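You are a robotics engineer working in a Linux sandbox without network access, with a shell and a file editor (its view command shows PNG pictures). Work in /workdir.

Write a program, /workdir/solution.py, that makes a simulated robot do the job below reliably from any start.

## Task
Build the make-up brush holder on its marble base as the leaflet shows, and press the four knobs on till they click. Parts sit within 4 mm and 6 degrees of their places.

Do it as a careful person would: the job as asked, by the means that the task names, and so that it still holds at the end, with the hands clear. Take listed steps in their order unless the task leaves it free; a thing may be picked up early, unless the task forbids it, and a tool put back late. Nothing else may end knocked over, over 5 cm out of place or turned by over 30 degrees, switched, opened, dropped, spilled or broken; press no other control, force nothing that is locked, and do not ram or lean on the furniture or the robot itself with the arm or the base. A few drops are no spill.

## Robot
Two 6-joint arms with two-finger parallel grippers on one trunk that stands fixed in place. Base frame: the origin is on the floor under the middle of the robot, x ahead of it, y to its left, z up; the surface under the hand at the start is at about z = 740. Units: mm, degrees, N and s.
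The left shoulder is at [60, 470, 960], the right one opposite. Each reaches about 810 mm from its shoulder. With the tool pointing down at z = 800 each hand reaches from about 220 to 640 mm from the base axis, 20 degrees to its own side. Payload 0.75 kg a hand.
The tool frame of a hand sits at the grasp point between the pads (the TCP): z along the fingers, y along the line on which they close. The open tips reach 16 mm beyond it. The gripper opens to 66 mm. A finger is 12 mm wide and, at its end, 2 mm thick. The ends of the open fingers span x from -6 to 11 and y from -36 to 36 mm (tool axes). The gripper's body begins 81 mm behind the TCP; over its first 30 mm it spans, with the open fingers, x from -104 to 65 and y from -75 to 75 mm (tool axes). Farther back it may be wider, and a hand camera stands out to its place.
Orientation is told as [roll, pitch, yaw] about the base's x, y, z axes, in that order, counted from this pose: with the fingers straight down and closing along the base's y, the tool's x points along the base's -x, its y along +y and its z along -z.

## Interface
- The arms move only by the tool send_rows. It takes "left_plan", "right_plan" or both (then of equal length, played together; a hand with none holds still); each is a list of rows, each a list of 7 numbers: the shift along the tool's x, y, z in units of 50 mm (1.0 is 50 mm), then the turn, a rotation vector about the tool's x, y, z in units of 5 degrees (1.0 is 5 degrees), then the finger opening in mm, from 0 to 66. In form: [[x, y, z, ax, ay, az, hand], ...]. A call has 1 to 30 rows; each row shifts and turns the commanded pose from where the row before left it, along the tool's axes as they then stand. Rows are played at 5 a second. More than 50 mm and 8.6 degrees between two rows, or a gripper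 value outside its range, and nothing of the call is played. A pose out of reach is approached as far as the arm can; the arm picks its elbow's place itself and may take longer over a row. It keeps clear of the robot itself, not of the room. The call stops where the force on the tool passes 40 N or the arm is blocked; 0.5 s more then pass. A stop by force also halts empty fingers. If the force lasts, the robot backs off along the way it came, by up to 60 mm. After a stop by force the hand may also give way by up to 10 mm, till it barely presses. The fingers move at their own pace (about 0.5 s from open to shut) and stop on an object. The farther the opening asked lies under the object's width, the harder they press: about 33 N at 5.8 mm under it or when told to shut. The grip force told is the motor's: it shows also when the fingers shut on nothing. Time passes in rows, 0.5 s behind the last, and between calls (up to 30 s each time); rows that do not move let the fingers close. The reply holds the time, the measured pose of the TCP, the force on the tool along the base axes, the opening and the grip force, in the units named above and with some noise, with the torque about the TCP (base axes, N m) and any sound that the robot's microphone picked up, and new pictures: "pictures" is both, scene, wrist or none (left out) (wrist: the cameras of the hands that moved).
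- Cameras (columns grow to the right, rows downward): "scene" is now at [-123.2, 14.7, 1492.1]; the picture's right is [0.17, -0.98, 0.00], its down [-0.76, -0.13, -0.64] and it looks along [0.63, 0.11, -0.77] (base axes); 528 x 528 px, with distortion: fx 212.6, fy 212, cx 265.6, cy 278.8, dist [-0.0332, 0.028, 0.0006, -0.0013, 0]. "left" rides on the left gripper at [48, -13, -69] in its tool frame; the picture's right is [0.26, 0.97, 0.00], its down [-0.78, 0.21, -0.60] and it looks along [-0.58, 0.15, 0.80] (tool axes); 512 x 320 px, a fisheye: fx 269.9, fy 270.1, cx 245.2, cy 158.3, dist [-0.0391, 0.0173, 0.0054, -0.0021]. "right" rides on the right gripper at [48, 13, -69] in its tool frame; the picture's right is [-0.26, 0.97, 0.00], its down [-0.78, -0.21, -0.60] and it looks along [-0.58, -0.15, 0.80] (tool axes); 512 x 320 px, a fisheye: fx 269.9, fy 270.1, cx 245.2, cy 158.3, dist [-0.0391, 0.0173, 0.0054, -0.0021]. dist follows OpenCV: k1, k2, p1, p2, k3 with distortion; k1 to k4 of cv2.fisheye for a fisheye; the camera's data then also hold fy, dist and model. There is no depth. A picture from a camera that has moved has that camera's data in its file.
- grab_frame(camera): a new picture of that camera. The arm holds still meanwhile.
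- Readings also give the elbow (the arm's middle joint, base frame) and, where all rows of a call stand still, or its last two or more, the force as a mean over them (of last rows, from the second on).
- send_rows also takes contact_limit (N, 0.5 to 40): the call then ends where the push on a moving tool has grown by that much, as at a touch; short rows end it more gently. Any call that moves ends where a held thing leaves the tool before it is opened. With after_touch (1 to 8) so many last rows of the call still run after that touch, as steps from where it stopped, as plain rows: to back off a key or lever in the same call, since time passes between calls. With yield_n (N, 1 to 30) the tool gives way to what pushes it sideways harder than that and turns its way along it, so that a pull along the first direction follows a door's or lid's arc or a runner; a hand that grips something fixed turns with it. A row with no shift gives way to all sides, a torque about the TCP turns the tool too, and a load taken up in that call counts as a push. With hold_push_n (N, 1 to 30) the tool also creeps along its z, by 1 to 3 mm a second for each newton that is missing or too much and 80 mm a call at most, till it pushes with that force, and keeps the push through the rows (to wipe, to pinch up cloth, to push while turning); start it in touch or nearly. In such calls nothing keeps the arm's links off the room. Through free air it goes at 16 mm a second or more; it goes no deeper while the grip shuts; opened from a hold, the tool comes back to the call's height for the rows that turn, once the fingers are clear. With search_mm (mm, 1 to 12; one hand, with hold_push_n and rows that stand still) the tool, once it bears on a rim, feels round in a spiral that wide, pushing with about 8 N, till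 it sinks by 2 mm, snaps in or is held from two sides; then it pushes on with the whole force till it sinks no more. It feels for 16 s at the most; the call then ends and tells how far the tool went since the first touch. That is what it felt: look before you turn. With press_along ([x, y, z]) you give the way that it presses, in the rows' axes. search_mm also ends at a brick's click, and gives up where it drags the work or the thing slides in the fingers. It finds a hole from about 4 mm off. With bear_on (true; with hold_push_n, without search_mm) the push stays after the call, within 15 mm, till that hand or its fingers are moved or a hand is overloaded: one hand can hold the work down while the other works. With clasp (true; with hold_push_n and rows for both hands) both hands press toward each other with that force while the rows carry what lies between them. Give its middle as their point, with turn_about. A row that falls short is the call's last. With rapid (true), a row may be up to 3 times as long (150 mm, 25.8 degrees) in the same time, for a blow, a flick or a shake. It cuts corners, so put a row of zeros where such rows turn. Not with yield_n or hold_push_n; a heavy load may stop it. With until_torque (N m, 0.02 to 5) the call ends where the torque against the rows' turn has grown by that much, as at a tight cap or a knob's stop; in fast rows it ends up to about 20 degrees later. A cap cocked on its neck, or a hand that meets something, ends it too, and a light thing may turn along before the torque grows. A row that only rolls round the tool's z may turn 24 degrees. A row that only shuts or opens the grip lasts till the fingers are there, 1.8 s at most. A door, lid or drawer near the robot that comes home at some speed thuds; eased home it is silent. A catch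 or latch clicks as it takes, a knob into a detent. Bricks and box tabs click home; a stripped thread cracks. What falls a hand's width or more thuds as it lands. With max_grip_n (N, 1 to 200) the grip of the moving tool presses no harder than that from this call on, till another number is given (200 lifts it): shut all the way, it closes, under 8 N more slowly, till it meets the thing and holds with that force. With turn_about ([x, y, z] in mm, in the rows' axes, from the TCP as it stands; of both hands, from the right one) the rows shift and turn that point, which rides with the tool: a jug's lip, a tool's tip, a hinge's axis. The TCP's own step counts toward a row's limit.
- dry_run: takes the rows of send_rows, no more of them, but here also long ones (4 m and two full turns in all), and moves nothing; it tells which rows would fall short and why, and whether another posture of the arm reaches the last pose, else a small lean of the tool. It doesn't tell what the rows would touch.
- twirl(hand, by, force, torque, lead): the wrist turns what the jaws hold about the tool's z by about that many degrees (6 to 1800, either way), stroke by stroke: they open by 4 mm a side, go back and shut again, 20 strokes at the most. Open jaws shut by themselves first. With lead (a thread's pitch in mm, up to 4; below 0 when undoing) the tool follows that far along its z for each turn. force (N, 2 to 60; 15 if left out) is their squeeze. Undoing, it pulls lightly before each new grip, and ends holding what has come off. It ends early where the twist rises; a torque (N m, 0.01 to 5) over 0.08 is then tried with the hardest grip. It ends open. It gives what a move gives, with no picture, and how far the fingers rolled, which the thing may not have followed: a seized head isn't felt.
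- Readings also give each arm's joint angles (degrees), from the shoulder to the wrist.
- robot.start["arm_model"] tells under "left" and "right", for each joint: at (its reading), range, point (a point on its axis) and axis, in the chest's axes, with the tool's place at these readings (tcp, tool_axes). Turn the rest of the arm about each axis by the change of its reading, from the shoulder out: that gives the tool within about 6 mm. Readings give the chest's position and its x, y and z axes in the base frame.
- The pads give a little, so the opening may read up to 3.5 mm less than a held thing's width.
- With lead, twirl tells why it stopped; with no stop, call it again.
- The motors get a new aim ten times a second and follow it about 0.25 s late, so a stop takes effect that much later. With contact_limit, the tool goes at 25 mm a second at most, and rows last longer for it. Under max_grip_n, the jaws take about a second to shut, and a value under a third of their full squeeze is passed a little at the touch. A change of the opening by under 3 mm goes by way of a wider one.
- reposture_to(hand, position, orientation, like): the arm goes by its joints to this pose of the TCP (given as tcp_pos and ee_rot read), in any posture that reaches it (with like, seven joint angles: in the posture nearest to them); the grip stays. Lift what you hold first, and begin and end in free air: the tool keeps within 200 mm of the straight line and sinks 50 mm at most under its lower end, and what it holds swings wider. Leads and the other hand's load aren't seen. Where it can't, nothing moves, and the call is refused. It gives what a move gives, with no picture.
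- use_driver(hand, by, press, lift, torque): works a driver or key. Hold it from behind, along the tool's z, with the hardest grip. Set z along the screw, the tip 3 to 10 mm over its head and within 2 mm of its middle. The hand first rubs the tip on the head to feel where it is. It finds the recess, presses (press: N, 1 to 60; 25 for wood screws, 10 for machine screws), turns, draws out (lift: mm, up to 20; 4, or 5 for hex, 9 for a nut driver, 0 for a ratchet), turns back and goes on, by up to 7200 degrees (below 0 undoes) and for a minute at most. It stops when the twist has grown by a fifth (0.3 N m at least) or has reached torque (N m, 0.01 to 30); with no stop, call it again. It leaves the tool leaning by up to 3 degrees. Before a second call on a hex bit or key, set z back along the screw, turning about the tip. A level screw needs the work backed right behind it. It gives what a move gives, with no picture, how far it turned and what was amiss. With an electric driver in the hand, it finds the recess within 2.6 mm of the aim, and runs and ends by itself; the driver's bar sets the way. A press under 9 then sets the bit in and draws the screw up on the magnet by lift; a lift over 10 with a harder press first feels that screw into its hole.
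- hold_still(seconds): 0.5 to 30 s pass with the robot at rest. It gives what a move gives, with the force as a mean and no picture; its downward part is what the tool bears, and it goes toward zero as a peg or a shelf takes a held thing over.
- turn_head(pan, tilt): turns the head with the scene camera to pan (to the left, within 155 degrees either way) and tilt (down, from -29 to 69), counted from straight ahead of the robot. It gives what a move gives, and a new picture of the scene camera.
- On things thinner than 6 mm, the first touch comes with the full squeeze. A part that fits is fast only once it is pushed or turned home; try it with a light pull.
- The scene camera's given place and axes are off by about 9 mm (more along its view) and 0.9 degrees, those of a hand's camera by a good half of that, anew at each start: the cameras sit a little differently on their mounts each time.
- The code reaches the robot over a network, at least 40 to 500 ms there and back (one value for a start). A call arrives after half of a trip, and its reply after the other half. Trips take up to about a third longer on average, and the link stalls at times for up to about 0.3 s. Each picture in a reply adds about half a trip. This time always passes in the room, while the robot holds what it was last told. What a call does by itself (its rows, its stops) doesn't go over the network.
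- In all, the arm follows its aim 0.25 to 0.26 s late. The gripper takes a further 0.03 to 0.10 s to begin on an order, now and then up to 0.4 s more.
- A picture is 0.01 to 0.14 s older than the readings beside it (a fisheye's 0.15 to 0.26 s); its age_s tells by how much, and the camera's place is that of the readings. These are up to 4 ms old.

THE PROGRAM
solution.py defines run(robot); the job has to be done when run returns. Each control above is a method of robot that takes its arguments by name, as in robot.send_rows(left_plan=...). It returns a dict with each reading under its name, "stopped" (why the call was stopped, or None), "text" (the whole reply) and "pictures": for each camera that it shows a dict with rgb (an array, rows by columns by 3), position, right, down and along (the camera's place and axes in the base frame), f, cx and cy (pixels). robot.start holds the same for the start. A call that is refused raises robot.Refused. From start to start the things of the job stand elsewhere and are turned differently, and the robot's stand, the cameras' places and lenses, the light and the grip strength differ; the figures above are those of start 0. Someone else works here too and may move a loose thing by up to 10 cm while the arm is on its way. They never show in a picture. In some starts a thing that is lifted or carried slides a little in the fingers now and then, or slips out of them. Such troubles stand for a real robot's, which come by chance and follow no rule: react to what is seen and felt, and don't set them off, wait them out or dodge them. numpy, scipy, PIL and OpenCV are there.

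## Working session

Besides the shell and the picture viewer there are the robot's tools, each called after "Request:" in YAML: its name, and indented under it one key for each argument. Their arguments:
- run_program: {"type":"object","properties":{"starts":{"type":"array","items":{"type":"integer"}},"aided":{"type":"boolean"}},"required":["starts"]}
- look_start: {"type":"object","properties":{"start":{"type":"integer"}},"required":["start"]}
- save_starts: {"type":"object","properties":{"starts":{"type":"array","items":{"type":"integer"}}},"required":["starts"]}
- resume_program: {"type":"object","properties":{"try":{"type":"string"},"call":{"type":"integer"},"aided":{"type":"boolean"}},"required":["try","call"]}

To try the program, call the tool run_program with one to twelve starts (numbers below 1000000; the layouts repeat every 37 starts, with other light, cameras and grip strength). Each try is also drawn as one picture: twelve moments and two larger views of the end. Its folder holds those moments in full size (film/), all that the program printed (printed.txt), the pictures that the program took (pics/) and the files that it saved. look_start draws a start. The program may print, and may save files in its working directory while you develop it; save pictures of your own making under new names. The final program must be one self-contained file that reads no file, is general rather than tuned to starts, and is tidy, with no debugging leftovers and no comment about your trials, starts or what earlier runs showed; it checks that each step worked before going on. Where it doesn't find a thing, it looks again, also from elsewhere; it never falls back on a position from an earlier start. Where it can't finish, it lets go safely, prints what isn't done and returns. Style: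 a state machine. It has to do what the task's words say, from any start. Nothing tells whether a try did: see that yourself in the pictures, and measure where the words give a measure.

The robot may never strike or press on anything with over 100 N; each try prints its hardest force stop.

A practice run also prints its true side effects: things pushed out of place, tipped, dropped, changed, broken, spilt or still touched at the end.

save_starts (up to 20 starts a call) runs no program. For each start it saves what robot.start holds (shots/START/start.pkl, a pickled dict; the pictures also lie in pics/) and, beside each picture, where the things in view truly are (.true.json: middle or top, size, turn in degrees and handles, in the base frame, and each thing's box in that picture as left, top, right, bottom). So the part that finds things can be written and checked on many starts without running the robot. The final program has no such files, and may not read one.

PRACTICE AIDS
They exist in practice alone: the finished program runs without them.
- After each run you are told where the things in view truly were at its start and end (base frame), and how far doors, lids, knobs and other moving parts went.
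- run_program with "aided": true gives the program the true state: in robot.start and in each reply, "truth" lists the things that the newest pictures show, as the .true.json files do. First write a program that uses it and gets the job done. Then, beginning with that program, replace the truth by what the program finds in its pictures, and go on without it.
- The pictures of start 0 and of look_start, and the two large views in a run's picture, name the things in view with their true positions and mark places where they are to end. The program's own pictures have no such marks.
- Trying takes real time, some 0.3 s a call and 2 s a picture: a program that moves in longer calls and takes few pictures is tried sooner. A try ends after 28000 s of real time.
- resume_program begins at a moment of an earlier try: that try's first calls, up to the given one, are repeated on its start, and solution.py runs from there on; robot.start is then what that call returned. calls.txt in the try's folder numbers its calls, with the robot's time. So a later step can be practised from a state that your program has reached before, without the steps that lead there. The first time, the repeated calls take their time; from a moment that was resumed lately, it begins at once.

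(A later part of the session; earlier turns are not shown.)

Request:
run_program:
  starts: [108,145,151,165,106,109,110,113,115,117,155,158]

```text
start 108: the program ran to its end; ended at 1151 s after 716 calls; force stops 0; side effects: none; picture: runs/032_start108/film.png
truly, at the start (base frame, mm): marble base middle [525.0, 224.0, 748.0], turned 11.0 degrees; pink pane middle [375.0, 570.0, 795.0], turned 4.0 degrees; pink pane middle [378.0, 530.0, 795.0], turned 4.0 degrees; pink pane middle [381.0, 490.0, 795.0], turned 4.0 degrees; pink pane middle [384.0, 450.0, 795.0], turned 4.0 degrees; white divider middle [387.0, 411.0, 793.0], turned 4.0 degrees; teal divider middle [390.0, 371.0, 793.0], turned 4.0 degrees; grooved post middle [485.0, 69.0, 808.0], turned -90.0 degrees; grooved post middle [485.0, 13.0, 808.0], turned -90.0 degrees; grooved post middle [485.0, -43.0, 808.0], turned -90.0 degrees; grooved post middle [485.0, -99.0, 808.0], turned -90.0 degrees; top frame middle [385.0, 40.0, 764.0], turned -90.0 degrees; pearl knob middle [289.0, -153.0, 749.0], turned -130.0 degrees; pearl knob middle [563.0, -198.0, 749.0], turned -86.0 degrees; pearl knob middle [384.0, 223.0, 749.0], turned -114.0 degrees; pearl knob middle [513.0, -274.0, 749.0], turned -63.0 degrees
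truly, at the end (base frame, mm): marble base middle [275.0, 189.0, 748.0], turned -15.0 degrees; pink pane middle [233.0, 200.0, 799.0], turned -105.0 degrees; pink pane middle [286.0, 231.0, 799.0], turned -15.0 degrees; pink pane middle [264.0, 146.0, 799.0], turned -14.0 degrees; pink pane middle [318.0, 178.0, 799.0], turned -105.0 degrees; white divider middle [275.0, 189.0, 793.0], turned -14.0 degrees; teal divider middle [275.0, 189.0, 793.0], turned 75.0 degrees; grooved post middle [307.0, 135.0, 801.0], turned -105.0 degrees; grooved post middle [329.0, 220.0, 801.0], turned -105.0 degrees; grooved post middle [221.0, 158.0, 801.0], turned -105.0 degrees; grooved post middle [243.0, 243.0, 801.0], turned -105.0 degrees; top frame middle [275.0, 189.0, 844.0], turned -15.0 degrees; pearl knob middle [307.0, 135.0, 856.0], turned 50.0 degrees; pearl knob middle [329.0, 221.0, 856.0], turned 120.0 degrees; pearl knob middle [243.0, 243.0, 856.0], turned 151.0 degrees; pearl knob middle [221.0, 157.0, 856.0], turned -178.0 degrees
The holder is built.

start 145: the program ran to its end; ended at 984 s after 589 calls; force stops 0; side effects: none; picture: runs/032_start145/film.png
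truly, at the start (base frame, mm): marble base middle [525.0, 224.0, 748.0], turned 11.0 degrees; pink pane middle [375.0, 570.0, 795.0], turned 4.0 degrees; pink pane middle [378.0, 530.0, 795.0], turned 4.0 degrees; pink pane middle [381.0, 490.0, 795.0], turned 4.0 degrees; pink pane middle [384.0, 450.0, 795.0], turned 4.0 degrees; white divider middle [387.0, 411.0, 793.0], turned 4.0 degrees; teal divider middle [390.0, 371.0, 793.0], turned 4.0 degrees; grooved post middle [485.0, 69.0, 808.0], turned -90.0 degrees; grooved post middle [485.0, 13.0, 808.0], turned -90.0 degrees; grooved post middle [485.0, -43.0, 808.0], turned -90.0 degrees; grooved post middle [485.0, -99.0, 808.0], turned -90.0 degrees; top frame middle [385.0, 40.0, 764.0], turned -90.0 degrees; pearl knob middle [289.0, -153.0, 749.0], turned -130.0 degrees; pearl knob middle [563.0, -198.0, 749.0], turned -86.0 degrees; pearl knob middle [384.0, 223.0, 749.0], turned -114.0 degrees; pearl knob middle [513.0, -274.0, 749.0], turned -63.0 degrees
truly, at the end (base frame, mm): marble base middle [276.0, 197.0, 748.0], turned -13.0 degrees; pink pane middle [233.0, 207.0, 799.0], turned -103.0 degrees; pink pane middle [286.0, 240.0, 799.0], turned -13.0 degrees; pink pane middle [266.0, 154.0, 799.0], turned -13.0 degrees; pink pane middle [319.0, 187.0, 799.0], turned -103.0 degrees; white divider middle [276.0, 197.0, 793.0], turned -13.0 degrees; teal divider middle [276.0, 197.0, 793.0], turned 77.0 degrees; grooved post middle [309.0, 144.0, 801.0], turned -103.0 degrees; grooved post middle [329.0, 230.0, 801.0], turned -103.0 degrees; grooved post middle [223.0, 164.0, 801.0], turned -103.0 degrees; grooved post middle [243.0, 250.0, 801.0], turned -103.0 degrees; top frame middle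 [275.0, 198.0, 844.0], turned -13.0 degrees; pearl knob middle [309.0, 144.0, 856.0], turned 61.0 degrees; pearl knob middle [329.0, 230.0, 856.0], turned 112.0 degrees; pearl knob middle [243.0, 250.0, 856.0], turned 143.0 degrees; pearl knob middle [223.0, 164.0, 856.0], turned -105.0 degrees
The holder is built.

start 151: the program ran to its end; ended at 1012 s after 676 calls; force stops 0; side effects: none; picture: runs/032_start151/film.png
truly, at the start (base frame, mm): marble base middle [436.0, 72.0, 748.0], turned -49.0 degrees; pink pane middle [431.0, 402.0, 795.0], turned 2.0 degrees; pink pane middle [432.0, 362.0, 795.0], turned 2.0 degrees; pink pane middle [434.0, 322.0, 795.0], turned 2.0 degrees; pink pane middle [435.0, 282.0, 795.0], turned 2.0 degrees; white divider middle [437.0, 242.0, 793.0], turned 2.0 degrees; teal divider middle [438.0, 202.0, 793.0], turned 2.0 degrees; grooved post middle [535.0, -81.0, 808.0], turned -90.0 degrees; grooved post middle [535.0, -137.0, 808.0], turned -90.0 degrees; grooved post middle [535.0, -193.0, 808.0], turned -90.0 degrees; grooved post middle [535.0, -249.0, 808.0], turned -90.0 degrees; top frame middle [435.0, -110.0, 764.0], turned -90.0 degrees; pearl knob middle [294.0, 110.0, 749.0], turned 92.0 degrees; pearl knob middle [447.0, -299.0, 749.0], turned -44.0 degrees; pearl knob middle [650.0, -65.0, 749.0], turned 28.0 degrees; pearl knob middle [573.0, -41.0, 749.0], turned 112.0 degrees
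truly, at the end (base frame, mm): marble base middle [396.0, 93.0, 748.0], turned -8.0 degrees; pink pane middle [403.0, 136.0, 799.0], turned -8.0 degrees; pink pane middle [353.0, 99.0, 799.0], turned -98.0 degrees; pink pane middle [440.0, 86.0, 799.0], turned -98.0 degrees; pink pane middle [390.0, 49.0, 799.0], turned -8.0 degrees; white divider middle [396.0, 92.0, 793.0], turned -98.0 degrees; teal divider middle [396.0, 92.0, 793.0], turned 172.0 degrees; grooved post middle [446.0, 130.0, 801.0], turned -8.0 degrees; grooved post middle [358.0, 142.0, 801.0], turned -8.0 degrees; grooved post middle [434.0, 43.0, 801.0], turned -8.0 degrees; grooved post middle [347.0, 55.0, 801.0], turned -8.0 degrees; top frame middle [396.0, 92.0, 844.0], turned -98.0 degrees; pearl knob middle [434.0, 43.0, 856.0], turned -144.0 degrees; pearl knob middle [347.0, 55.0, 856.0], turned -62.0 degrees; pearl knob middle [358.0, 142.0, 856.0], turned -172.0 degrees; pane board middle [435.0, 301.0, 752.0], turned -88.0 degrees
The holder is built.

start 165: the program ran to its end; ended at 1191 s after 650 calls; force stops 0; side effects: none; picture: runs/032_start165/film.png
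truly, at the start (base frame, mm): marble base middle [519.0, 119.0, 748.0], turned -71.0 degrees; pink pane middle [414.0, 461.0, 795.0], turned 11.0 degrees; pink pane middle [422.0, 422.0, 795.0], turned 11.0 degrees; pink pane middle [430.0, 383.0, 795.0], turned 11.0 degrees; pink pane middle [437.0, 343.0, 795.0], turned 11.0 degrees; white divider middle [445.0, 304.0, 793.0], turned 11.0 degrees; teal divider middle [453.0, 265.0, 793.0], turned 11.0 degrees; grooved post middle [429.0, -42.0, 808.0], turned -85.0 degrees; grooved post middle [433.0, -98.0, 808.0], turned -85.0 degrees; grooved post middle [438.0, -154.0, 808.0], turned -85.0 degrees; grooved post middle [443.0, -209.0, 808.0], turned -85.0 degrees; top frame middle [331.0, -79.0, 764.0], turned -85.0 degrees; pearl knob middle [361.0, 31.0, 749.0], turned -121.0 degrees; pearl knob middle [628.0, -212.0, 749.0], turned -155.0 degrees; pearl knob middle [573.0, -67.0, 749.0], turned 41.0 degrees; pearl knob middle [440.0, -337.0, 749.0], turned 139.0 degrees
truly, at the end (base frame, mm): marble base middle [277.0, 102.0, 748.0], turned -95.0 degrees; pink pane middle [281.0, 146.0, 799.0], turned -5.0 degrees; pink pane middle [233.0, 106.0, 799.0], turned -94.0 degrees; pink pane middle [321.0, 99.0, 799.0], turned -95.0 degrees; pink pane middle [274.0, 59.0, 799.0], turned -5.0 degrees; white divider middle [277.0, 102.0, 793.0], turned -95.0 degrees; teal divider middle [277.0, 102.0, 793.0], turned 175.0 degrees; grooved post middle [317.0, 55.0, 801.0], turned -95.0 degrees; grooved post middle [230.0, 62.0, 801.0], turned -94.0 degrees; grooved post middle [325.0, 143.0, 801.0], turned 175.0 degrees; grooved post middle [236.0, 150.0, 801.0], turned 175.0 degrees; top frame middle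 [277.0, 102.0, 844.0], turned -95.0 degrees; pearl knob middle [317.0, 55.0, 856.0], turned -13.0 degrees; pearl knob middle [236.0, 150.0, 856.0], turned -108.0 degrees; pearl knob middle [325.0, 143.0, 856.0], turned 86.0 degrees; pearl knob middle [230.0, 62.0, 856.0], turned 106.0 degrees
The holder is built.

start 106: the program ran to its end; ended at 1046 s after 581 calls; force stops 0; side effects: none; picture: runs/032_start106/film.png
truly, at the start (base frame, mm): marble base middle [381.0, 127.0, 748.0], turned -128.0 degrees; pink pane middle [479.0, 456.0, 795.0], turned 3.0 degrees; pink pane middle [481.0, 417.0, 795.0], turned 3.0 degrees; pink pane middle [483.0, 377.0, 795.0], turned 3.0 degrees; pink pane middle [485.0, 337.0, 795.0], turned 3.0 degrees; white divider middle [487.0, 297.0, 793.0], turned 3.0 degrees; teal divider middle [489.0, 257.0, 793.0], turned 3.0 degrees; grooved post middle [447.0, -37.0, 808.0], turned -97.0 degrees; grooved post middle [440.0, -92.0, 808.0], turned -97.0 degrees; grooved post middle [433.0, -148.0, 808.0], turned -97.0 degrees; grooved post middle [427.0, -203.0, 808.0], turned -97.0 degrees; top frame middle [344.0, -53.0, 764.0], turned -97.0 degrees; pearl knob middle [425.0, -258.0, 749.0], turned 177.0 degrees; pearl knob middle [555.0, -47.0, 749.0], turned -12.0 degrees; pearl knob middle [316.0, -362.0, 749.0], turned -14.0 degrees; post board middle [365.0, -111.0, 751.0], turned -97.0 degrees
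truly, at the end (base frame, mm): marble base middle [293.0, 116.0, 748.0], turned -111.0 degrees; pink pane middle [252.0, 132.0, 799.0], turned -111.0 degrees; pink pane middle [309.0, 157.0, 799.0], turned -21.0 degrees; pink pane middle [278.0, 75.0, 799.0], turned -21.0 degrees; pink pane middle [335.0, 101.0, 799.0], turned -111.0 degrees; white divider middle [294.0, 115.0, 793.0], turned -21.0 degrees; teal divider middle [293.0, 115.0, 793.0], turned 69.0 degrees; grooved post middle [319.0, 59.0, 801.0], turned -20.0 degrees; grooved post middle [350.0, 142.0, 801.0], turned -111.0 degrees; grooved post middle [267.0, 173.0, 801.0], turned -21.0 degrees; grooved post middle [236.0, 90.0, 801.0], turned -111.0 degrees; top frame middle [293.0, 116.0, 844.0], turned -21.0 degrees; pearl knob middle [236.0, 90.0, 856.0], turned 128.0 degrees; pearl knob middle [319.0, 59.0, 856.0], turned -52.0 degrees; pearl knob middle [350.0, 142.0, 856.0], turned 28.0 degrees; pearl knob middle [267.0, 173.0, 856.0], turned 105.0 degrees
The holder is built.

start 109: the program ran to its end; ended at 815 s after 542 calls; force stops 0; side effects: none; picture: runs/032_start109/film.png
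truly, at the start (base frame, mm): marble base middle [351.0, 83.0, 748.0], turned -99.0 degrees; pink pane middle [391.0, 411.0, 795.0], turned 19.0 degrees; pink pane middle [404.0, 374.0, 795.0], turned 19.0 degrees; pink pane middle [417.0, 336.0, 795.0], turned 19.0 degrees; pink pane middle [430.0, 298.0, 795.0], turned 19.0 degrees; white divider middle [443.0, 261.0, 793.0], turned 19.0 degrees; teal divider middle [456.0, 223.0, 793.0], turned 19.0 degrees; grooved post middle [535.0, -81.0, 808.0], turned -90.0 degrees; grooved post middle [535.0, -137.0, 808.0], turned -90.0 degrees; grooved post middle [535.0, -193.0, 808.0], turned -90.0 degrees; grooved post middle [535.0, -249.0, 808.0], turned -90.0 degrees; top frame middle [435.0, -110.0, 764.0], turned -90.0 degrees; pearl knob middle [606.0, -39.0, 749.0], turned 90.0 degrees; pearl knob middle [384.0, -347.0, 749.0], turned 109.0 degrees; pearl knob middle [353.0, -56.0, 749.0], turned -5.0 degrees; pane board middle [424.0, 316.0, 752.0], turned -71.0 degrees
truly, at the end (base frame, mm): marble base middle [351.0, 83.0, 748.0], turned -99.0 degrees; pink pane middle [308.0, 90.0, 799.0], turned -99.0 degrees; pink pane middle [358.0, 126.0, 799.0], turned -9.0 degrees; pink pane middle [345.0, 39.0, 799.0], turned -10.0 degrees; pink pane middle [395.0, 76.0, 799.0], turned -99.0 degrees; white divider middle [351.0, 83.0, 793.0], turned -9.0 degrees; teal divider middle [351.0, 82.0, 793.0], turned 81.0 degrees; grooved post middle [402.0, 119.0, 801.0], turned -9.0 degrees; grooved post middle [314.0, 133.0, 801.0], turned -9.0 degrees; grooved post middle [387.0, 33.0, 801.0], turned -9.0 degrees; grooved post middle [301.0, 46.0, 801.0], turned -9.0 degrees; top frame middle [350.0, 82.0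, 844.0], turned -99.0 degrees; pearl knob middle [314.0, 133.0, 856.0], turned -13.0 degrees; pearl knob middle [402.0, 119.0, 856.0], turned 111.0 degrees; pearl knob middle [301.0, 46.0, 856.0], turned 71.0 degrees; pearl knob middle [387.0, 33.0, 856.0], turned 16.0 degrees
The holder is built.

start 110: the program ran to its end; ended at 1035 s after 659 calls; force stops 0; side effects: none; picture: runs/032_start110/film.png
truly, at the start (base frame, mm): marble base middle [514.0, 90.0, 748.0], turned -99.0 degrees; pink pane middle [530.0, 421.0, 795.0], turned -8.0 degrees; pink pane middle [525.0, 382.0, 795.0], turned -8.0 degrees; pink pane middle [519.0, 342.0, 795.0], turned -8.0 degrees; pink pane middle [513.0, 303.0, 795.0], turned -8.0 degrees; white divider middle [507.0, 263.0, 793.0], turned -8.0 degrees; teal divider middle [502.0, 224.0, 793.0], turned -8.0 degrees; grooved post middle [535.0, -81.0, 808.0], turned -90.0 degrees; grooved post middle [535.0, -137.0, 808.0], turned -90.0 degrees; grooved post middle [535.0, -193.0, 808.0], turned -90.0 degrees; grooved post middle [535.0, -249.0, 808.0], turned -90.0 degrees; top frame middle [435.0, -110.0, 764.0], turned -90.0 degrees; pearl knob middle [266.0, -92.0, 749.0], turned 2.0 degrees; pearl knob middle [348.0, 31.0, 749.0], turned -69.0 degrees; pearl knob middle [328.0, -100.0, 749.0], turned 101.0 degrees; pane board middle [516.0, 321.0, 752.0], turned -98.0 degrees
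truly, at the end (base frame, mm): marble base middle [373.0, 93.0, 748.0], turned -98.0 degrees; pink pane middle [379.0, 136.0, 799.0], turned -8.0 degrees; pink pane middle [330.0, 99.0, 799.0], turned -97.0 degrees; pink pane middle [417.0, 86.0, 799.0], turned -98.0 degrees; pink pane middle [367.0, 49.0, 799.0], turned -9.0 degrees; white divider middle [374.0, 92.0, 793.0], turned -98.0 degrees; teal divider middle [374.0, 92.0, 793.0], turned 172.0 degrees; grooved post middle [423.0, 131.0, 801.0], turned -8.0 degrees; grooved post middle [336.0, 142.0, 801.0], turned -8.0 degrees; grooved post middle [411.0, 43.0, 801.0], turned -8.0 degrees; grooved post middle [324.0, 55.0, 801.0], turned -97.0 degrees; top frame middle [373.0, 92.0, 844.0], turned -8.0 degrees; pearl knob middle [423.0, 131.0, 856.0], turned 41.0 degrees; pearl knob middle [324.0, 55.0, 856.0], turned -75.0 degrees; pearl knob middle [411.0, 43.0, 856.0], turned -46.0 degrees; pearl knob middle [336.0, 142.0, 856.0], turned 64.0 degrees
The holder is built.

start 113: the program ran to its end; ended at 952 s after 654 calls; force stops 0; side effects: none; picture: runs/032_start113/film.png
truly, at the start (base frame, mm): marble base middle [420.0, 140.0, 748.0], turned -92.0 degrees; pink pane middle [445.0, 455.0, 795.0], turned -10.0 degrees; pink pane middle [438.0, 415.0, 795.0], turned -10.0 degrees; pink pane middle [431.0, 376.0, 795.0], turned -10.0 degrees; pink pane middle [424.0, 337.0, 795.0], turned -10.0 degrees; white divider middle [417.0, 297.0, 793.0], turned -10.0 degrees; teal divider middle [410.0, 258.0, 793.0], turned -10.0 degrees; grooved post middle [462.0, -23.0, 808.0], turned -86.0 degrees; grooved post middle [466.0, -79.0, 808.0], turned -86.0 degrees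; grooved post middle [469.0, -135.0, 808.0], turned -86.0 degrees; grooved post middle [473.0, -190.0, 808.0], turned -86.0 degrees; top frame middle [364.0, -58.0, 764.0], turned -86.0 degrees; pearl knob middle [426.0, -304.0, 749.0], turned 77.0 degrees; pearl knob middle [306.0, 69.0, 749.0], turned -50.0 degrees; pearl knob middle [510.0, 79.0, 749.0], turned -179.0 degrees; pearl knob middle [562.0, -6.0, 749.0], turned 84.0 degrees
truly, at the end (base frame, mm): marble base middle [282.0, 92.0, 748.0], turned -92.0 degrees; pink pane middle [285.0, 136.0, 799.0], turned -2.0 degrees; pink pane middle [239.0, 94.0, 799.0], turned -93.0 degrees; pink pane middle [327.0, 90.0, 799.0], turned -92.0 degrees; pink pane middle [281.0, 48.0, 799.0], turned -2.0 degrees; white divider middle [283.0, 92.0, 793.0], turned -93.0 degrees; teal divider middle [283.0, 92.0, 793.0], turned 177.0 degrees; grooved post middle [325.0, 46.0, 801.0], turned -93.0 degrees; grooved post middle [237.0, 50.0, 801.0], turned 87.0 degrees; grooved post middle [328.0, 134.0, 801.0], turned 178.0 degrees; grooved post middle [240.0, 138.0, 801.0], turned 87.0 degrees; top frame middle [283.0, 92.0, 844.0], turned -93.0 degrees; pearl knob middle [328.0, 134.0, 856.0], turned 54.0 degrees; pearl knob middle [240.0, 138.0, 856.0], turned -52.0 degrees; pearl knob middle [237.0, 50.0, 856.0], turned 159.0 degrees; pearl knob middle [325.0, 46.0, 856.0], turned 2.0 degrees
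The holder is built.

start 115: the program ran to its end; ended at 1030 s after 631 calls; force stops 0; side effects: none; picture: runs/032_start115/film.png
truly, at the start (base frame, mm): marble base middle [401.0, 61.0, 748.0], turned 67.0 degrees; pink pane middle [306.0, 412.0, 795.0], turned 6.0 degrees; pink pane middle [310.0, 372.0, 795.0], turned 6.0 degrees; pink pane middle [314.0, 332.0, 795.0], turned 6.0 degrees; pink pane middle [318.0, 292.0, 795.0], turned 6.0 degrees; white divider middle [322.0, 253.0, 793.0], turned 6.0 degrees; teal divider middle [326.0, 213.0, 793.0], turned 6.0 degrees; grooved post middle [430.0, -88.0, 808.0], turned -91.0 degrees; grooved post middle [429.0, -144.0, 808.0], turned -91.0 degrees; grooved post middle [428.0, -200.0, 808.0], turned -91.0 degrees; grooved post middle [427.0, -256.0, 808.0], turned -91.0 degrees; top frame middle [330.0, -115.0, 764.0], turned -91.0 degrees; pearl knob middle [292.0, -223.0, 758.0], turned 46.0 degrees; pearl knob middle [520.0, -169.0, 749.0], turned -92.0 degrees; pearl knob middle [510.0, 60.0, 749.0], turned -124.0 degrees; pearl knob middle [588.0, -194.0, 749.0], turned 72.0 degrees
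truly, at the end (base frame, mm): marble base middle [373.0, 59.0, 748.0], turned 68.0 degrees; pink pane middle [333.0, 76.0, 799.0], turned -112.0 degrees; pink pane middle [390.0, 99.0, 799.0], turned -22.0 degrees; pink pane middle [357.0, 18.0, 799.0], turned -23.0 degrees; pink pane middle [414.0, 42.0, 799.0], turned -112.0 degrees; white divider middle [373.0, 59.0, 793.0], turned -22.0 degrees; teal divider middle [373.0, 58.0, 793.0], turned 68.0 degrees; grooved post middle [430.0, 83.0, 801.0], turned -22.0 degrees; grooved post middle [349.0, 116.0, 801.0], turned -22.0 degrees; grooved post middle [398.0, 2.0, 801.0], turned 67.0 degrees; grooved post middle [316.0, 35.0, 801.0], turned -22.0 degrees; top frame middle [373.0, 59.0, 844.0], turned 68.0 degrees; pearl knob middle [430.0, 83.0, 856.0], turned -58.0 degrees; pearl knob middle [316.0, 35.0, 856.0], turned -141.0 degrees; pearl knob middle [398.0, 2.0, 856.0], turned -36.0 degrees; pearl knob middle [349.0, 116.0, 856.0], turned 60.0 degrees
The holder is built.

start 117: the program ran to its end; ended at 998 s after 632 calls; force stops 0; side effects: none; picture: runs/032_start117/film.png
truly, at the start (base frame, mm): marble base middle [395.0, 82.0, 748.0], turned -111.0 degrees; pink pane middle [336.0, 413.0, 795.0], turned -1.0 degrees; pink pane middle [335.0, 373.0, 795.0], turned -1.0 degrees; pink pane middle [334.0, 333.0, 795.0], turned -1.0 degrees; pink pane middle [333.0, 293.0, 795.0], turned -1.0 degrees; white divider middle [333.0, 253.0, 793.0], turned -1.0 degrees; teal divider middle [332.0, 213.0, 793.0], turned -1.0 degrees; grooved post middle [435.0, -81.0, 808.0], turned -90.0 degrees; grooved post middle [435.0, -137.0, 808.0], turned -90.0 degrees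; grooved post middle [435.0, -193.0, 808.0], turned -90.0 degrees; grooved post middle [435.0, -249.0, 808.0], turned -90.0 degrees; top frame middle [335.0, -110.0, 764.0], turned -90.0 degrees; pearl knob middle [530.0, -165.0, 749.0], turned -141.0 degrees; pearl knob middle [409.0, -28.0, 749.0], turned 76.0 degrees; pearl knob middle [263.0, 30.0, 749.0], turned -19.0 degrees; pearl knob middle [280.0, -234.0, 758.0], turned -79.0 degrees
truly, at the end (base frame, mm): marble base middle [372.0, 73.0, 748.0], turned -122.0 degrees; pink pane middle [335.0, 96.0, 799.0], turned -122.0 degrees; pink pane middle [395.0, 110.0, 799.0], turned -32.0 degrees; pink pane middle [349.0, 35.0, 799.0], turned -32.0 degrees; pink pane middle [409.0, 50.0, 799.0], turned -122.0 degrees; white divider middle [372.0, 72.0, 793.0], turned -32.0 degrees; teal divider middle [372.0, 72.0, 793.0], turned 58.0 degrees; grooved post middle [358.0, 133.0, 801.0], turned -32.0 degrees; grooved post middle [432.0, 87.0, 801.0], turned -31.0 degrees; grooved post middle [311.0, 58.0, 801.0], turned 58.0 degrees; grooved post middle [386.0, 12.0, 801.0], turned -32.0 degrees; top frame middle [371.0, 72.0, 844.0], turned -32.0 degrees; pearl knob middle [386.0, 12.0, 856.0], turned -54.0 degrees; pearl knob middle [311.0, 58.0, 856.0], turned -161.0 degrees; pearl knob middle [358.0, 133.0, 856.0], turned -51.0 degrees; pearl knob middle [432.0, 87.0, 856.0], turned -152.0 degrees
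The holder is built.

start 155: the program ran to its end; ended at 871 s after 559 calls; force stops 0; side effects: none; picture: runs/032_start155/film.png
truly, at the start (base frame, mm): marble base middle [480.0, 83.0, 748.0], turned -170.0 degrees; pink pane middle [376.0, 408.0, 795.0], turned 2.0 degrees; pink pane middle [377.0, 368.0, 795.0], turned 2.0 degrees; pink pane middle [378.0, 328.0, 795.0], turned 2.0 degrees; pink pane middle [380.0, 289.0, 795.0], turned 2.0 degrees; white divider middle [381.0, 249.0, 793.0], turned 2.0 degrees; teal divider middle [382.0, 209.0, 793.0], turned 2.0 degrees; grooved post middle [435.0, -81.0, 808.0], turned -90.0 degrees; grooved post middle [435.0, -137.0, 808.0], turned -90.0 degrees; grooved post middle [435.0, -193.0, 808.0], turned -90.0 degrees; grooved post middle [435.0, -249.0, 808.0], turned -90.0 degrees; top frame middle [335.0, -110.0, 764.0], turned -90.0 degrees; pearl knob middle [510.0, -446.0, 749.0], turned 60.0 degrees; pearl knob middle [573.0, -162.0, 749.0], turned 0.0 degrees; pearl knob middle [559.0, -209.0, 749.0], turned -137.0 degrees; pearl knob middle [373.0, -18.0, 749.0], turned 43.0 degrees
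truly, at the end (base frame, mm): marble base middle [266.0, 104.0, 748.0], turned 172.0 degrees; pink pane middle [273.0, 147.0, 799.0], turned -9.0 degrees; pink pane middle [223.0, 111.0, 799.0], turned -99.0 degrees; pink pane middle [310.0, 98.0, 799.0], turned -98.0 degrees; pink pane middle [260.0, 60.0, 799.0], turned -9.0 degrees; white divider middle [266.0, 103.0, 793.0], turned -99.0 degrees; teal divider middle [266.0, 103.0, 793.0], turned 171.0 degrees; grooved post middle [316.0, 141.0, 801.0], turned -8.0 degrees; grooved post middle [229.0, 154.0, 801.0], turned -98.0 degrees; grooved post middle [303.0, 53.0, 801.0], turned 81.0 degrees; grooved post middle [216.0, 67.0, 801.0], turned -99.0 degrees; top frame middle [265.0, 104.0, 844.0], turned 81.0 degrees; pearl knob middle [229.0, 154.0, 856.0], turned 52.0 degrees; pearl knob middle [316.0, 141.0, 856.0], turned 30.0 degrees; pearl knob middle [216.0, 67.0, 856.0], turned -86.0 degrees; pearl knob middle [303.0, 53.0, 856.0], turned 133.0 degrees
The holder is built.

start 158: the program ran to its end; ended at 980 s after 556 calls; force stops 0; side effects: none; picture: runs/032_start158/film.png
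truly, at the start (base frame, mm): marble base middle [380.0, 77.0, 748.0], turned 158.0 degrees; pink pane middle [396.0, 409.0, 795.0], turned 12.0 degrees; pink pane middle [405.0, 370.0, 795.0], turned 12.0 degrees; pink pane middle [413.0, 331.0, 795.0], turned 12.0 degrees; pink pane middle [421.0, 292.0, 795.0], turned 12.0 degrees; white divider middle [429.0, 253.0, 793.0], turned 12.0 degrees; teal divider middle [437.0, 214.0, 793.0], turned 12.0 degrees; grooved post middle [538.0, -79.0, 808.0], turned -90.0 degrees; grooved post middle [538.0, -135.0, 808.0], turned -90.0 degrees; grooved post middle [538.0, -191.0, 808.0], turned -90.0 degrees; grooved post middle [539.0, -247.0, 808.0], turned -90.0 degrees; top frame middle [438.0, -108.0, 764.0], turned -90.0 degrees; pearl knob middle [353.0, -273.0, 749.0], turned 170.0 degrees; pearl knob middle [606.0, -91.0, 749.0], turned 153.0 degrees; pearl knob middle [523.0, -277.0, 758.0], turned -178.0 degrees; pearl knob middle [283.0, -135.0, 749.0], turned -16.0 degrees
truly, at the end (base frame, mm): marble base middle [380.0, 77.0, 748.0], turned 158.0 degrees; pink pane middle [340.0, 94.0, 799.0], turned -112.0 degrees; pink pane middle [397.0, 118.0, 799.0], turned -22.0 degrees; pink pane middle [363.0, 36.0, 799.0], turned 157.0 degrees; pink pane middle [421.0, 61.0, 799.0], turned -112.0 degrees; white divider middle [380.0, 77.0, 793.0], turned -22.0 degrees; teal divider middle [380.0, 76.0, 793.0], turned -112.0 degrees; grooved post middle [437.0, 101.0, 801.0], turned -22.0 degrees; grooved post middle [356.0, 135.0, 801.0], turned -22.0 degrees; grooved post middle [404.0, 20.0, 801.0], turned -23.0 degrees; grooved post middle [322.0, 53.0, 801.0], turned -22.0 degrees; top frame middle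 [380.0, 78.0, 844.0], turned -113.0 degrees; pearl knob middle [404.0, 20.0, 856.0], turned -102.0 degrees; pearl knob middle [437.0, 101.0, 856.0], turned 161.0 degrees; pearl knob middle [356.0, 135.0, 856.0], turned 172.0 degrees; pearl knob middle [322.0, 53.0, 856.0], turned -107.0 degrees
The holder is built.
```

```bash
cd /workdir; python tmp/s.py 032 2>&1 | cut -c1-220 | head -70; for d in runs/032_*; do echo $d; grep -A6 "== shove" $d/log.txt | cut -c1-160; done
```

```text
032_start106 slide W1 T1 P1 P1 P1 P1 p1 p1 p3 p1 F1 K1 <there is no room to take knob>@454 K1 <knob may lie on its side>@490 study:90 K1 <knob may lie on its side>@536 study:0 K1 END 1046s
032_start108 mv slide W1 T1 P1 P5 P1 P1 p1 p1 p1 p1 F1 mv mv <knob may lie on its side>@548 study:90 < marble base is not where it should be>@607 K3 <there is no room to take knob>@626 K1 K1 K1 END 1151s
032_start109 W1 T2 P1 P1 P1 P1 p1 p1 p2 p1 F1 K1 <there is no room to take knob>@442 K1 K1 < knob is not where it should be>@507 K1 END 815s
032_start110 mv slide W2 T1 P1 P2 P5 P1 p1 p3 p2 p1 F1 K1 K1 K1 K1 END 1035s
032_start113 mv slide W3 T1 P3 P1 P4 P1 p1 p1 p1 p1 F1 K1 <there is no room to take knob>@558 K1 K1 K1 END 952s
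032_start115 mv slide W1 T1 P1 P1 P1 P1 p1 p1 p1 p1 F1 < knob is not where it should be>@441 K1 <there is no room to take knob>@473 K1 K1 study:0 K2 END 1030s
032_start117 < knob is not where it should be>@31 slide mv < marble base is not where it should be>@84++ W1 slide T1 P1 P1 P1 P1 p1 p1 p1 p1 HEARD None STOP stopped in row 18 (right hand): the held thi@464 <right arm was
032_start145 mv slide W1 T1 P1 P1 P1 P1 p1 p1 p1 p1 F1 mv mv <knob may lie on its side>@455 study:90 K1 <there is no room to take knob>@499 K1 K1 K1 END 984s
032_start151 slide slide mv W3 T1 P2 P1 P1 P1 p1 p1 p1 p1 <top frame slipped>@464 HEARD None STOP stopped in row 1 (right hand): the held thin@465 search F1 K1 <knob may lie on its side>@548 study:90 mv K1 K1 K1 END 1012
032_start155 slide W1 T1 P1 P1 P1 P1 p1 p1 p1 p1 F1 K1 <there is no room to take knob>@454 K1 < knob is not where it should be>@489 K1 K1 END 871s
032_start158 W1 T1 P1 P1 P1 P1 p1 p1 p1 p1 F1 K1 <there is no room to take knob>@456 K1 K1 K2 END 979s
032_start165 < knob is not where it should be>@33 mv slide W2 T1 P2 P1 P1 <no free way for right arm>@252 search mv P1 p1 p1 p1 p1 F1 <knob or its seat is out of reach>@488 K1 <there is no room to take knob>@520 < marble
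runs/032_start106
[454 799s] == shove
[454 799s] TROUBLE Trouble('there is no room to take the knob')
[454 799s] == recover
[459 811s] note_knobs [ 321. -359.] [ 434. -256.] [ 544. -179.]
[459 811s] == survey
[459 811s] == place_base
[459 811s] == fetch
runs/032_start108
[626 995s] == shove
[626 995s] TROUBLE Trouble('there is no room to take the knob')
[626 995s] == recover
[631 1008s] note_knobs [520. 370.] [247.  -8.] [263. -56.]
[631 1008s] == survey
[631 1008s] == place_base
[631 1008s] == fetch
runs/032_start109
[442 649s] == shove
[442 649s] TROUBLE Trouble('there is no room to take the knob')
[442 649s] == recover
[447 660s] note_knobs [354. -55.] [ 385. -346.] [ 626. -158.]
[447 660s] == survey
[447 660s] == place_base
[447 660s] == fetch
runs/032_start110
[562 862s] == shove
       v165 marbl  r:0.80/6;
   locate v166 marble base True l:0.52/117 [374.6  92.  757.1] 83
[575 887s] note_knobs [327. 180.] [ 331. -100.] [268. -93.]
[575 887s] == survey
[575 887s] == place_base
[575 887s] == fetch
runs/032_start113
[558 809s] == shove
[558 809s] TROUBLE Trouble('there is no room to take the knob')
[558 809s] == recover
[563 818s] note_knobs [241. -54.] [509.  79.] [ 426. -301.]
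[563 818s] == survey
[563 818s] == place_base
[563 818s] == fetch
runs/032_start115
[473 752s] == shove
[473 752s] TROUBLE Trouble('there is no room to take the knob')
[473 752s] == recover
[478 762s] note_knobs [503. 167.] [ 582. -196.] [ 515. -171.]
[478 762s] == survey
[478 762s] == place_base
[478 762s] == fetch
runs/032_start117
[533 834s] == shove
[533 834s] TROUBLE Trouble('there is no room to take the knob')
[533 834s] == recover
[536 839s] note_knobs [222. -12.] [ 281. -239.] [ 526. -171.]
[536 839s] == survey
[536 839s] == place_base
[536 839s] == fetch
runs/032_start145
[499 836s] == shove
[499 836s] TROUBLE Trouble('there is no room to take the knob')
[499 836s] == recover
[502 844s] note_knobs [520. 373.] [247.  -8.] [262. -56.]
[502 844s] == survey
[502 844s] == place_base
[502 844s] == fetch
runs/032_start151
[532 782s] == shove
       v159 marbl  r:0.88/5;
   locate v160 marble base True l:0.53/113 [395.4  91.1 757. ] -98
[545 805s] note_knobs [262. 132.] [ 437. -299.] [567. -42.]
[545 805s] == survey
[545 805s] == place_base
[545 805s] == fetch
runs/032_start155
[454 707s] == shove
[454 707s] TROUBLE Trouble('there is no room to take the knob')
[454 707s] == recover
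[457 711s] note_knobs [374. -22.] [ 524. -445.] [ 555. -216.]
[457 711s] == survey
[457 711s] == place_base
[457 711s] == fetch
runs/032_start158
[456 797s] == shove
[456 797s] TROUBLE Trouble('there is no room to take the knob')
[456 797s] == recover
[461 808s] note_knobs [ 282. -135.] [ 353. -272.] [ 528. -280.]
[461 808s] == survey
[461 808s] == place_base
[461 808s] == fetch
runs/032_start165
[520 909s] == shove
[520 909s] TROUBLE Trouble('there is no room to take the knob')
[520 909s] == recover
[523 914s] note_knobs [226. -57.] [ 441. -336.] [ 640. -226.]
[523 914s] == survey
[523 914s] == place_base
[523 914s] == fetch
```

View /workdir/runs/032_start151/film.png

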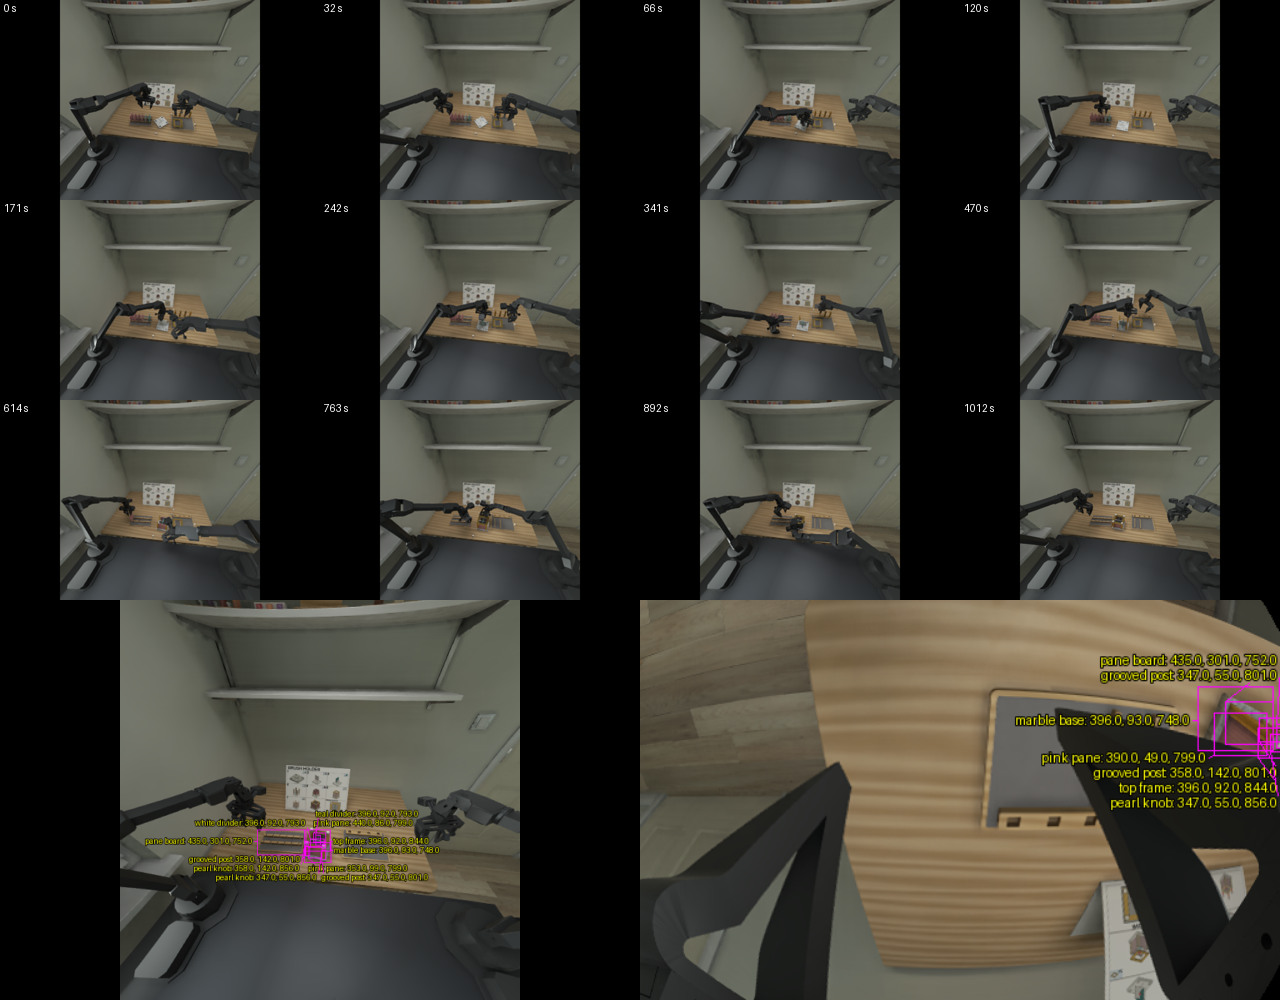

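```bash
cd /workdir; python tmp/s.py 032 2>&1 | grep -E "start(117|151|165)" | cut -c100-900; grep -c snap runs/032_*/log.txt | tr '\n' ' '; echo; tail -12 runs/032_start151/log.txt | cut -c1-170; grep -n -B12 -A14 "no free way" runs/032_start165/log.txt | cut -c1-200
```

```text
@84++ W1 slide T1 P1 P1 P1 P1 p1 p1 p1 p1 HEARD None STOP stopped in row 18 (right hand): the held thi@464 <right arm was stopped: stopped in row 18 (ri>@464 search hunt F1 K1 <there is no room to take knob>@533 K1 K2 K1 END 998s
topped in row 1 (right hand): the held thin@465 search F1 K1 <knob may lie on its side>@548 study:90 mv K1 K1 K1 END 1012s
m>@252 search mv P1 p1 p1 p1 p1 F1 <knob or its seat is out of reach>@488 K1 <there is no room to take knob>@520 < marble base is not where it should be>@538++++ K1 K1 K2 END 1191s
runs/032_start106/log.txt:4 runs/032_start108/log.txt:4 runs/032_start109/log.txt:4 runs/032_start110/log.txt:4 runs/032_start113/log.txt:4 runs/032_start115/log.txt:4 runs/032_start117/log.txt:4 runs/032_start145/log.txt:4 runs/032_start151/log.txt:4 runs/032_start155/log.txt:4 runs/032_start158/log.txt:4 runs/032_start165/log.txt:4 
[666 994s] press [ 1.2  1.1  1.7  0.3 -0.1  0. ]
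       v193 marbl  l:0.79/19 r:0.59/17; knob  r:0.61/7 l:0.61/3; top  l:0.59/35 r:0.61/18;
[667 995s] look [ 1.1  1.7  1.1  0.2 -0.1  0.1] [0.3 0.4 0.3] [ 0.9  0.7  0.7 -0.2  0.1 -0.1]
[667 995s] == release knob 1
[670 999s] == check
       v195 marbl  l:0.79/19 r:0.63/15; knob  l:0.72/8 r:0.76/8;
   left at [ 0.6 -0.5  1.1  0.   0.  -0. ]
[672 1001s] == survey
[672 1001s] == place_base
[672 1001s] == fetch
[672 1001s] == finish
[676 1012s] END cpu 76
174-[243 411s] press [-1.4  2.4  4.3 -3.  -3.5 -0.2]
175-[244 414s] press [-0.9  1.7 -0.3  0.1 -0.1  0.2]
176-       v62 marbl  r:0.89/32 l:0.85/10; post  l:0.76/16 r:0.40/13 l:0.77/16 r!0.39/13 l:0.77/16 r!0.39/13;
177-[245 415s] look [-0.3 -0.8  0.2 -1.6 -0.5  0.3] [0.3 0.5 0.4]
178-[245 415s] == release post 1
179-[248 421s] == check
180-       v64 marbl  r:0.88/32 l:0.79/19; post  r:0.46/16 l:0.70/18;
181-   left at [ 0.  -0.1  0.8 -0.3  0.1 -0.4]
182-[250 424s] == survey
183-[250 424s] == place_base
184-[250 424s] == fetch
185-[250 424s] pick post right [ 445.5 -207.6  752.3] lean 0 tilt 53
186:[252 431s] TROUBLE Trouble('no free way for the right arm')
187-[252 431s] == recover
188-[252 431s] == search
189-       v66 top  r:0.75/27 r:0.59/25 r:0.78/36; post  r:0.69/17 r:0.68/18 r:0.71/17;
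190-[262 451s] == survey
191-[262 451s] == place_base
192-[262 451s] == fetch
193-[262 451s] pick post right [ 445.2 -206.8  752.8] lean 0 tilt 53
194-       v69 post  r:0.65/18; post  r:0.63/18;
195-[279 491s] restage post [519.4 117.2 747.9] 90
196-[279 491s] == fetch
197-[279 491s] pick post left [519.4 117.2 747.9] lean 90 tilt 53
198-       v71 post  l:0.67/20; post  l:0.66/20;
199-[291 516s] == carry
200-       v73 marbl  r:0.86/25 l:0.80/7; post  l:0.73/17 r:0.65/18;
```

```bash
cd /workdir; grep -n -B3 -A22 "STOP stopped" runs/032_start117/log.txt | cut -c1-230; echo ------; grep -n -B8 -A8 "base is not" runs/032_start117/log.txt | cut -c1-200 | head -90
```

```text
337-[449 686s] pick top frame right [ 334.7 -113.5  761.1] lean 0 tilt 25
338-       v137 top  r:0.83/34; top  r:0.83/33;
339-[462 708s] == carry
340:[464 713s] HEARD None STOP stopped in row 18 (right hand): the held thing left the tool; the commanded pose is now the measured one
341-[464 713s] TROUBLE Trouble('the right arm was stopped: stopped in row 18 (right hand): the held thing left the tool; the commanded pose is now the measured one')
342-[464 713s] == recover
343-[467 717s] == search
344-       v139 top ABSENT l!0.14/16 l!0.21/24 l!0.18/8 l!0.14/16 l!0.21/24 l!0.18/8;
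345-[479 743s] find top frame True [342.6  69.2 844.3] [0.01, -0.01, 1.0]
346-[479 743s] == survey
347-[479 743s] == place_base
348-[479 743s] == fetch
349-[479 743s] pick top frame left [342.6  69.2 841.3] lean 1 tilt 0
350-       v142 top  l:0.83/30; top  l:0.81/27;
351-[490 768s] == carry
352-       v144 marbl  r:0.50/18 l:0.53/7 r:0.51/18 l:0.57/6; top  l:0.70/25 r:0.72/22; post hid r!0.00/0 l!0.00/1; post  r:0.43/5 l:0.52/3 r:0.44/5 l:0.53/3; post  r:0.55/11 l!0.00/0; post  r:0.68/14 l!0.00/0;
353-[493 773s] look [ 0.  -1.1 26.9 -1.1  0.9  0.2] [0.3 0.3 0.4] [-0.1  0.2  0.4  0.2  0.   0.2] [-0.   0.1 -0.2 -0.2 -0.1  0.5]
354-[493 773s] == seat top frame 0
355-[494 775s] hover [ 0.7 -1.1 19.6 -0.3 -0.  -0.2]
356-       v146 marbl  r:0.52/18 l:0.56/5; top  l:0.71/24 r:0.68/22; post hid r!0.00/0 l!0.00/1; post  r:0.40/5 l!0.00/2 r!0.40/5 l!0.00/2; post  r:0.47/10 l!0.00/0 r:0.52/11 l!0.00/0; post  r:0.62/13 l!0.00/0;
357-[495 776s] look [ 0.6 -1.1 19.5 -0.1 -0.2 -0.1] [0.3 0.3 0.3] [-0.1  0.2  0.4  0.2  0.   0.2] [-0.1  0.2 -0.2 -0.1 -0.1  0.7]
358-[499 780s] hover [-0.5  0.1 19.9  0.1  0.1 -0.1]
359-[500 782s] press [-0.5 -0.4 11.  -0.  -0.  -0.1]
360-[501 784s] press [-0.1  0.4  1.   0.3 -0.2 -0. ]
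361-       v148 marbl  r:0.50/18 l:0.57/5 r:0.51/18 l:0.54/5 r:0.51/18 l:0.54/5; top  l:0.69/24 r:0.55/17; post hid r!0.00/0 l!0.00/2; post  r:0.41/3 l!0.00/0 r:0.41/3 l!0.00/0; post  r:0.60/5 l!0.00/0; post  r:0.70/10 l!0.00/1;
362-[502 785s] look [-0.1  0.2  1.2 -0.3  0.   0. ] [0.2 0.3 0.3] [-0.1  0.2  0.4  0.2  0.   0.2] [-0.1  0.2 -0.2 -0.  -0.1  0.8]
------
32-[70 108s] restage knob [230.2  -9.  740. ] 0
33-[70 108s] == survey
34-[70 108s] == place_base
35-[70 108s] == fetch
36-[70 108s] pick white divider left [337.1 254.8 752.8] lean 1 tilt 0
37-       v11 white  l:0.74/19; white  l:0.72/19;
38-[81 130s] == carry
39-       v13 marbl ABSENT r!0.25/44 l!0.08/39 r!0.25/44 l!0.07/37 r!0.25/44 l!0.07/36;
40:[84 134s] TROUBLE Gone('the marble base is not where it should be')
41-[84 134s] == recover
42-[84 134s] == carry_on
43-   locate v15 marble base False
44-[87 137s] note_knobs [230.  -9.] [269.  33.] [ 288. -234.] [ 540. -166.]
45-[87 137s] == change_view
46-[89 139s] == carry
47-       v16 marbl ABSENT r!0.24/44 l!0.09/38 r!0.31/41 l!0.08/33 r!0.24/44 l!0.09/31;
48:[92 142s] TROUBLE Gone('the marble base is not where it should be')
49-[92 142s] == recover
50-[92 142s] == carry_on
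51-   locate v18 marble base False
52-[95 145s] note_knobs [230.  -9.] [269.  33.] [ 288. -234.] [ 540. -166.]
53-[95 145s] == change_view
54-[97 147s] == carry
55-       v19 marbl ABSENT r!0.25/45 l!0.09/39 r!0.26/45 l!0.08/37 r!0.26/45 l!0.08/36;
56:[100 149s] TROUBLE Gone('the marble base is not where it should be')
57-[100 149s] == recover
58-[100 149s] == carry_on
59-   locate v21 marble base True r:0.85/37 [460.   47.6 756.9] -32
60-[103 152s] note_knobs [230. -14.] [269.  33.] [ 288. -234.] [ 538. -166.]
61-[103 152s] == change_view
62-[105 155s] == carry
63-       v22 marbl  r:0.89/44 l:0.90/36; white  l:0.58/11 r:0.51/13;
64-[108 158s] look [ 5.  -2.2 41.9 -0.3  0.   0.3] [0.4 0.3 0.4]
```

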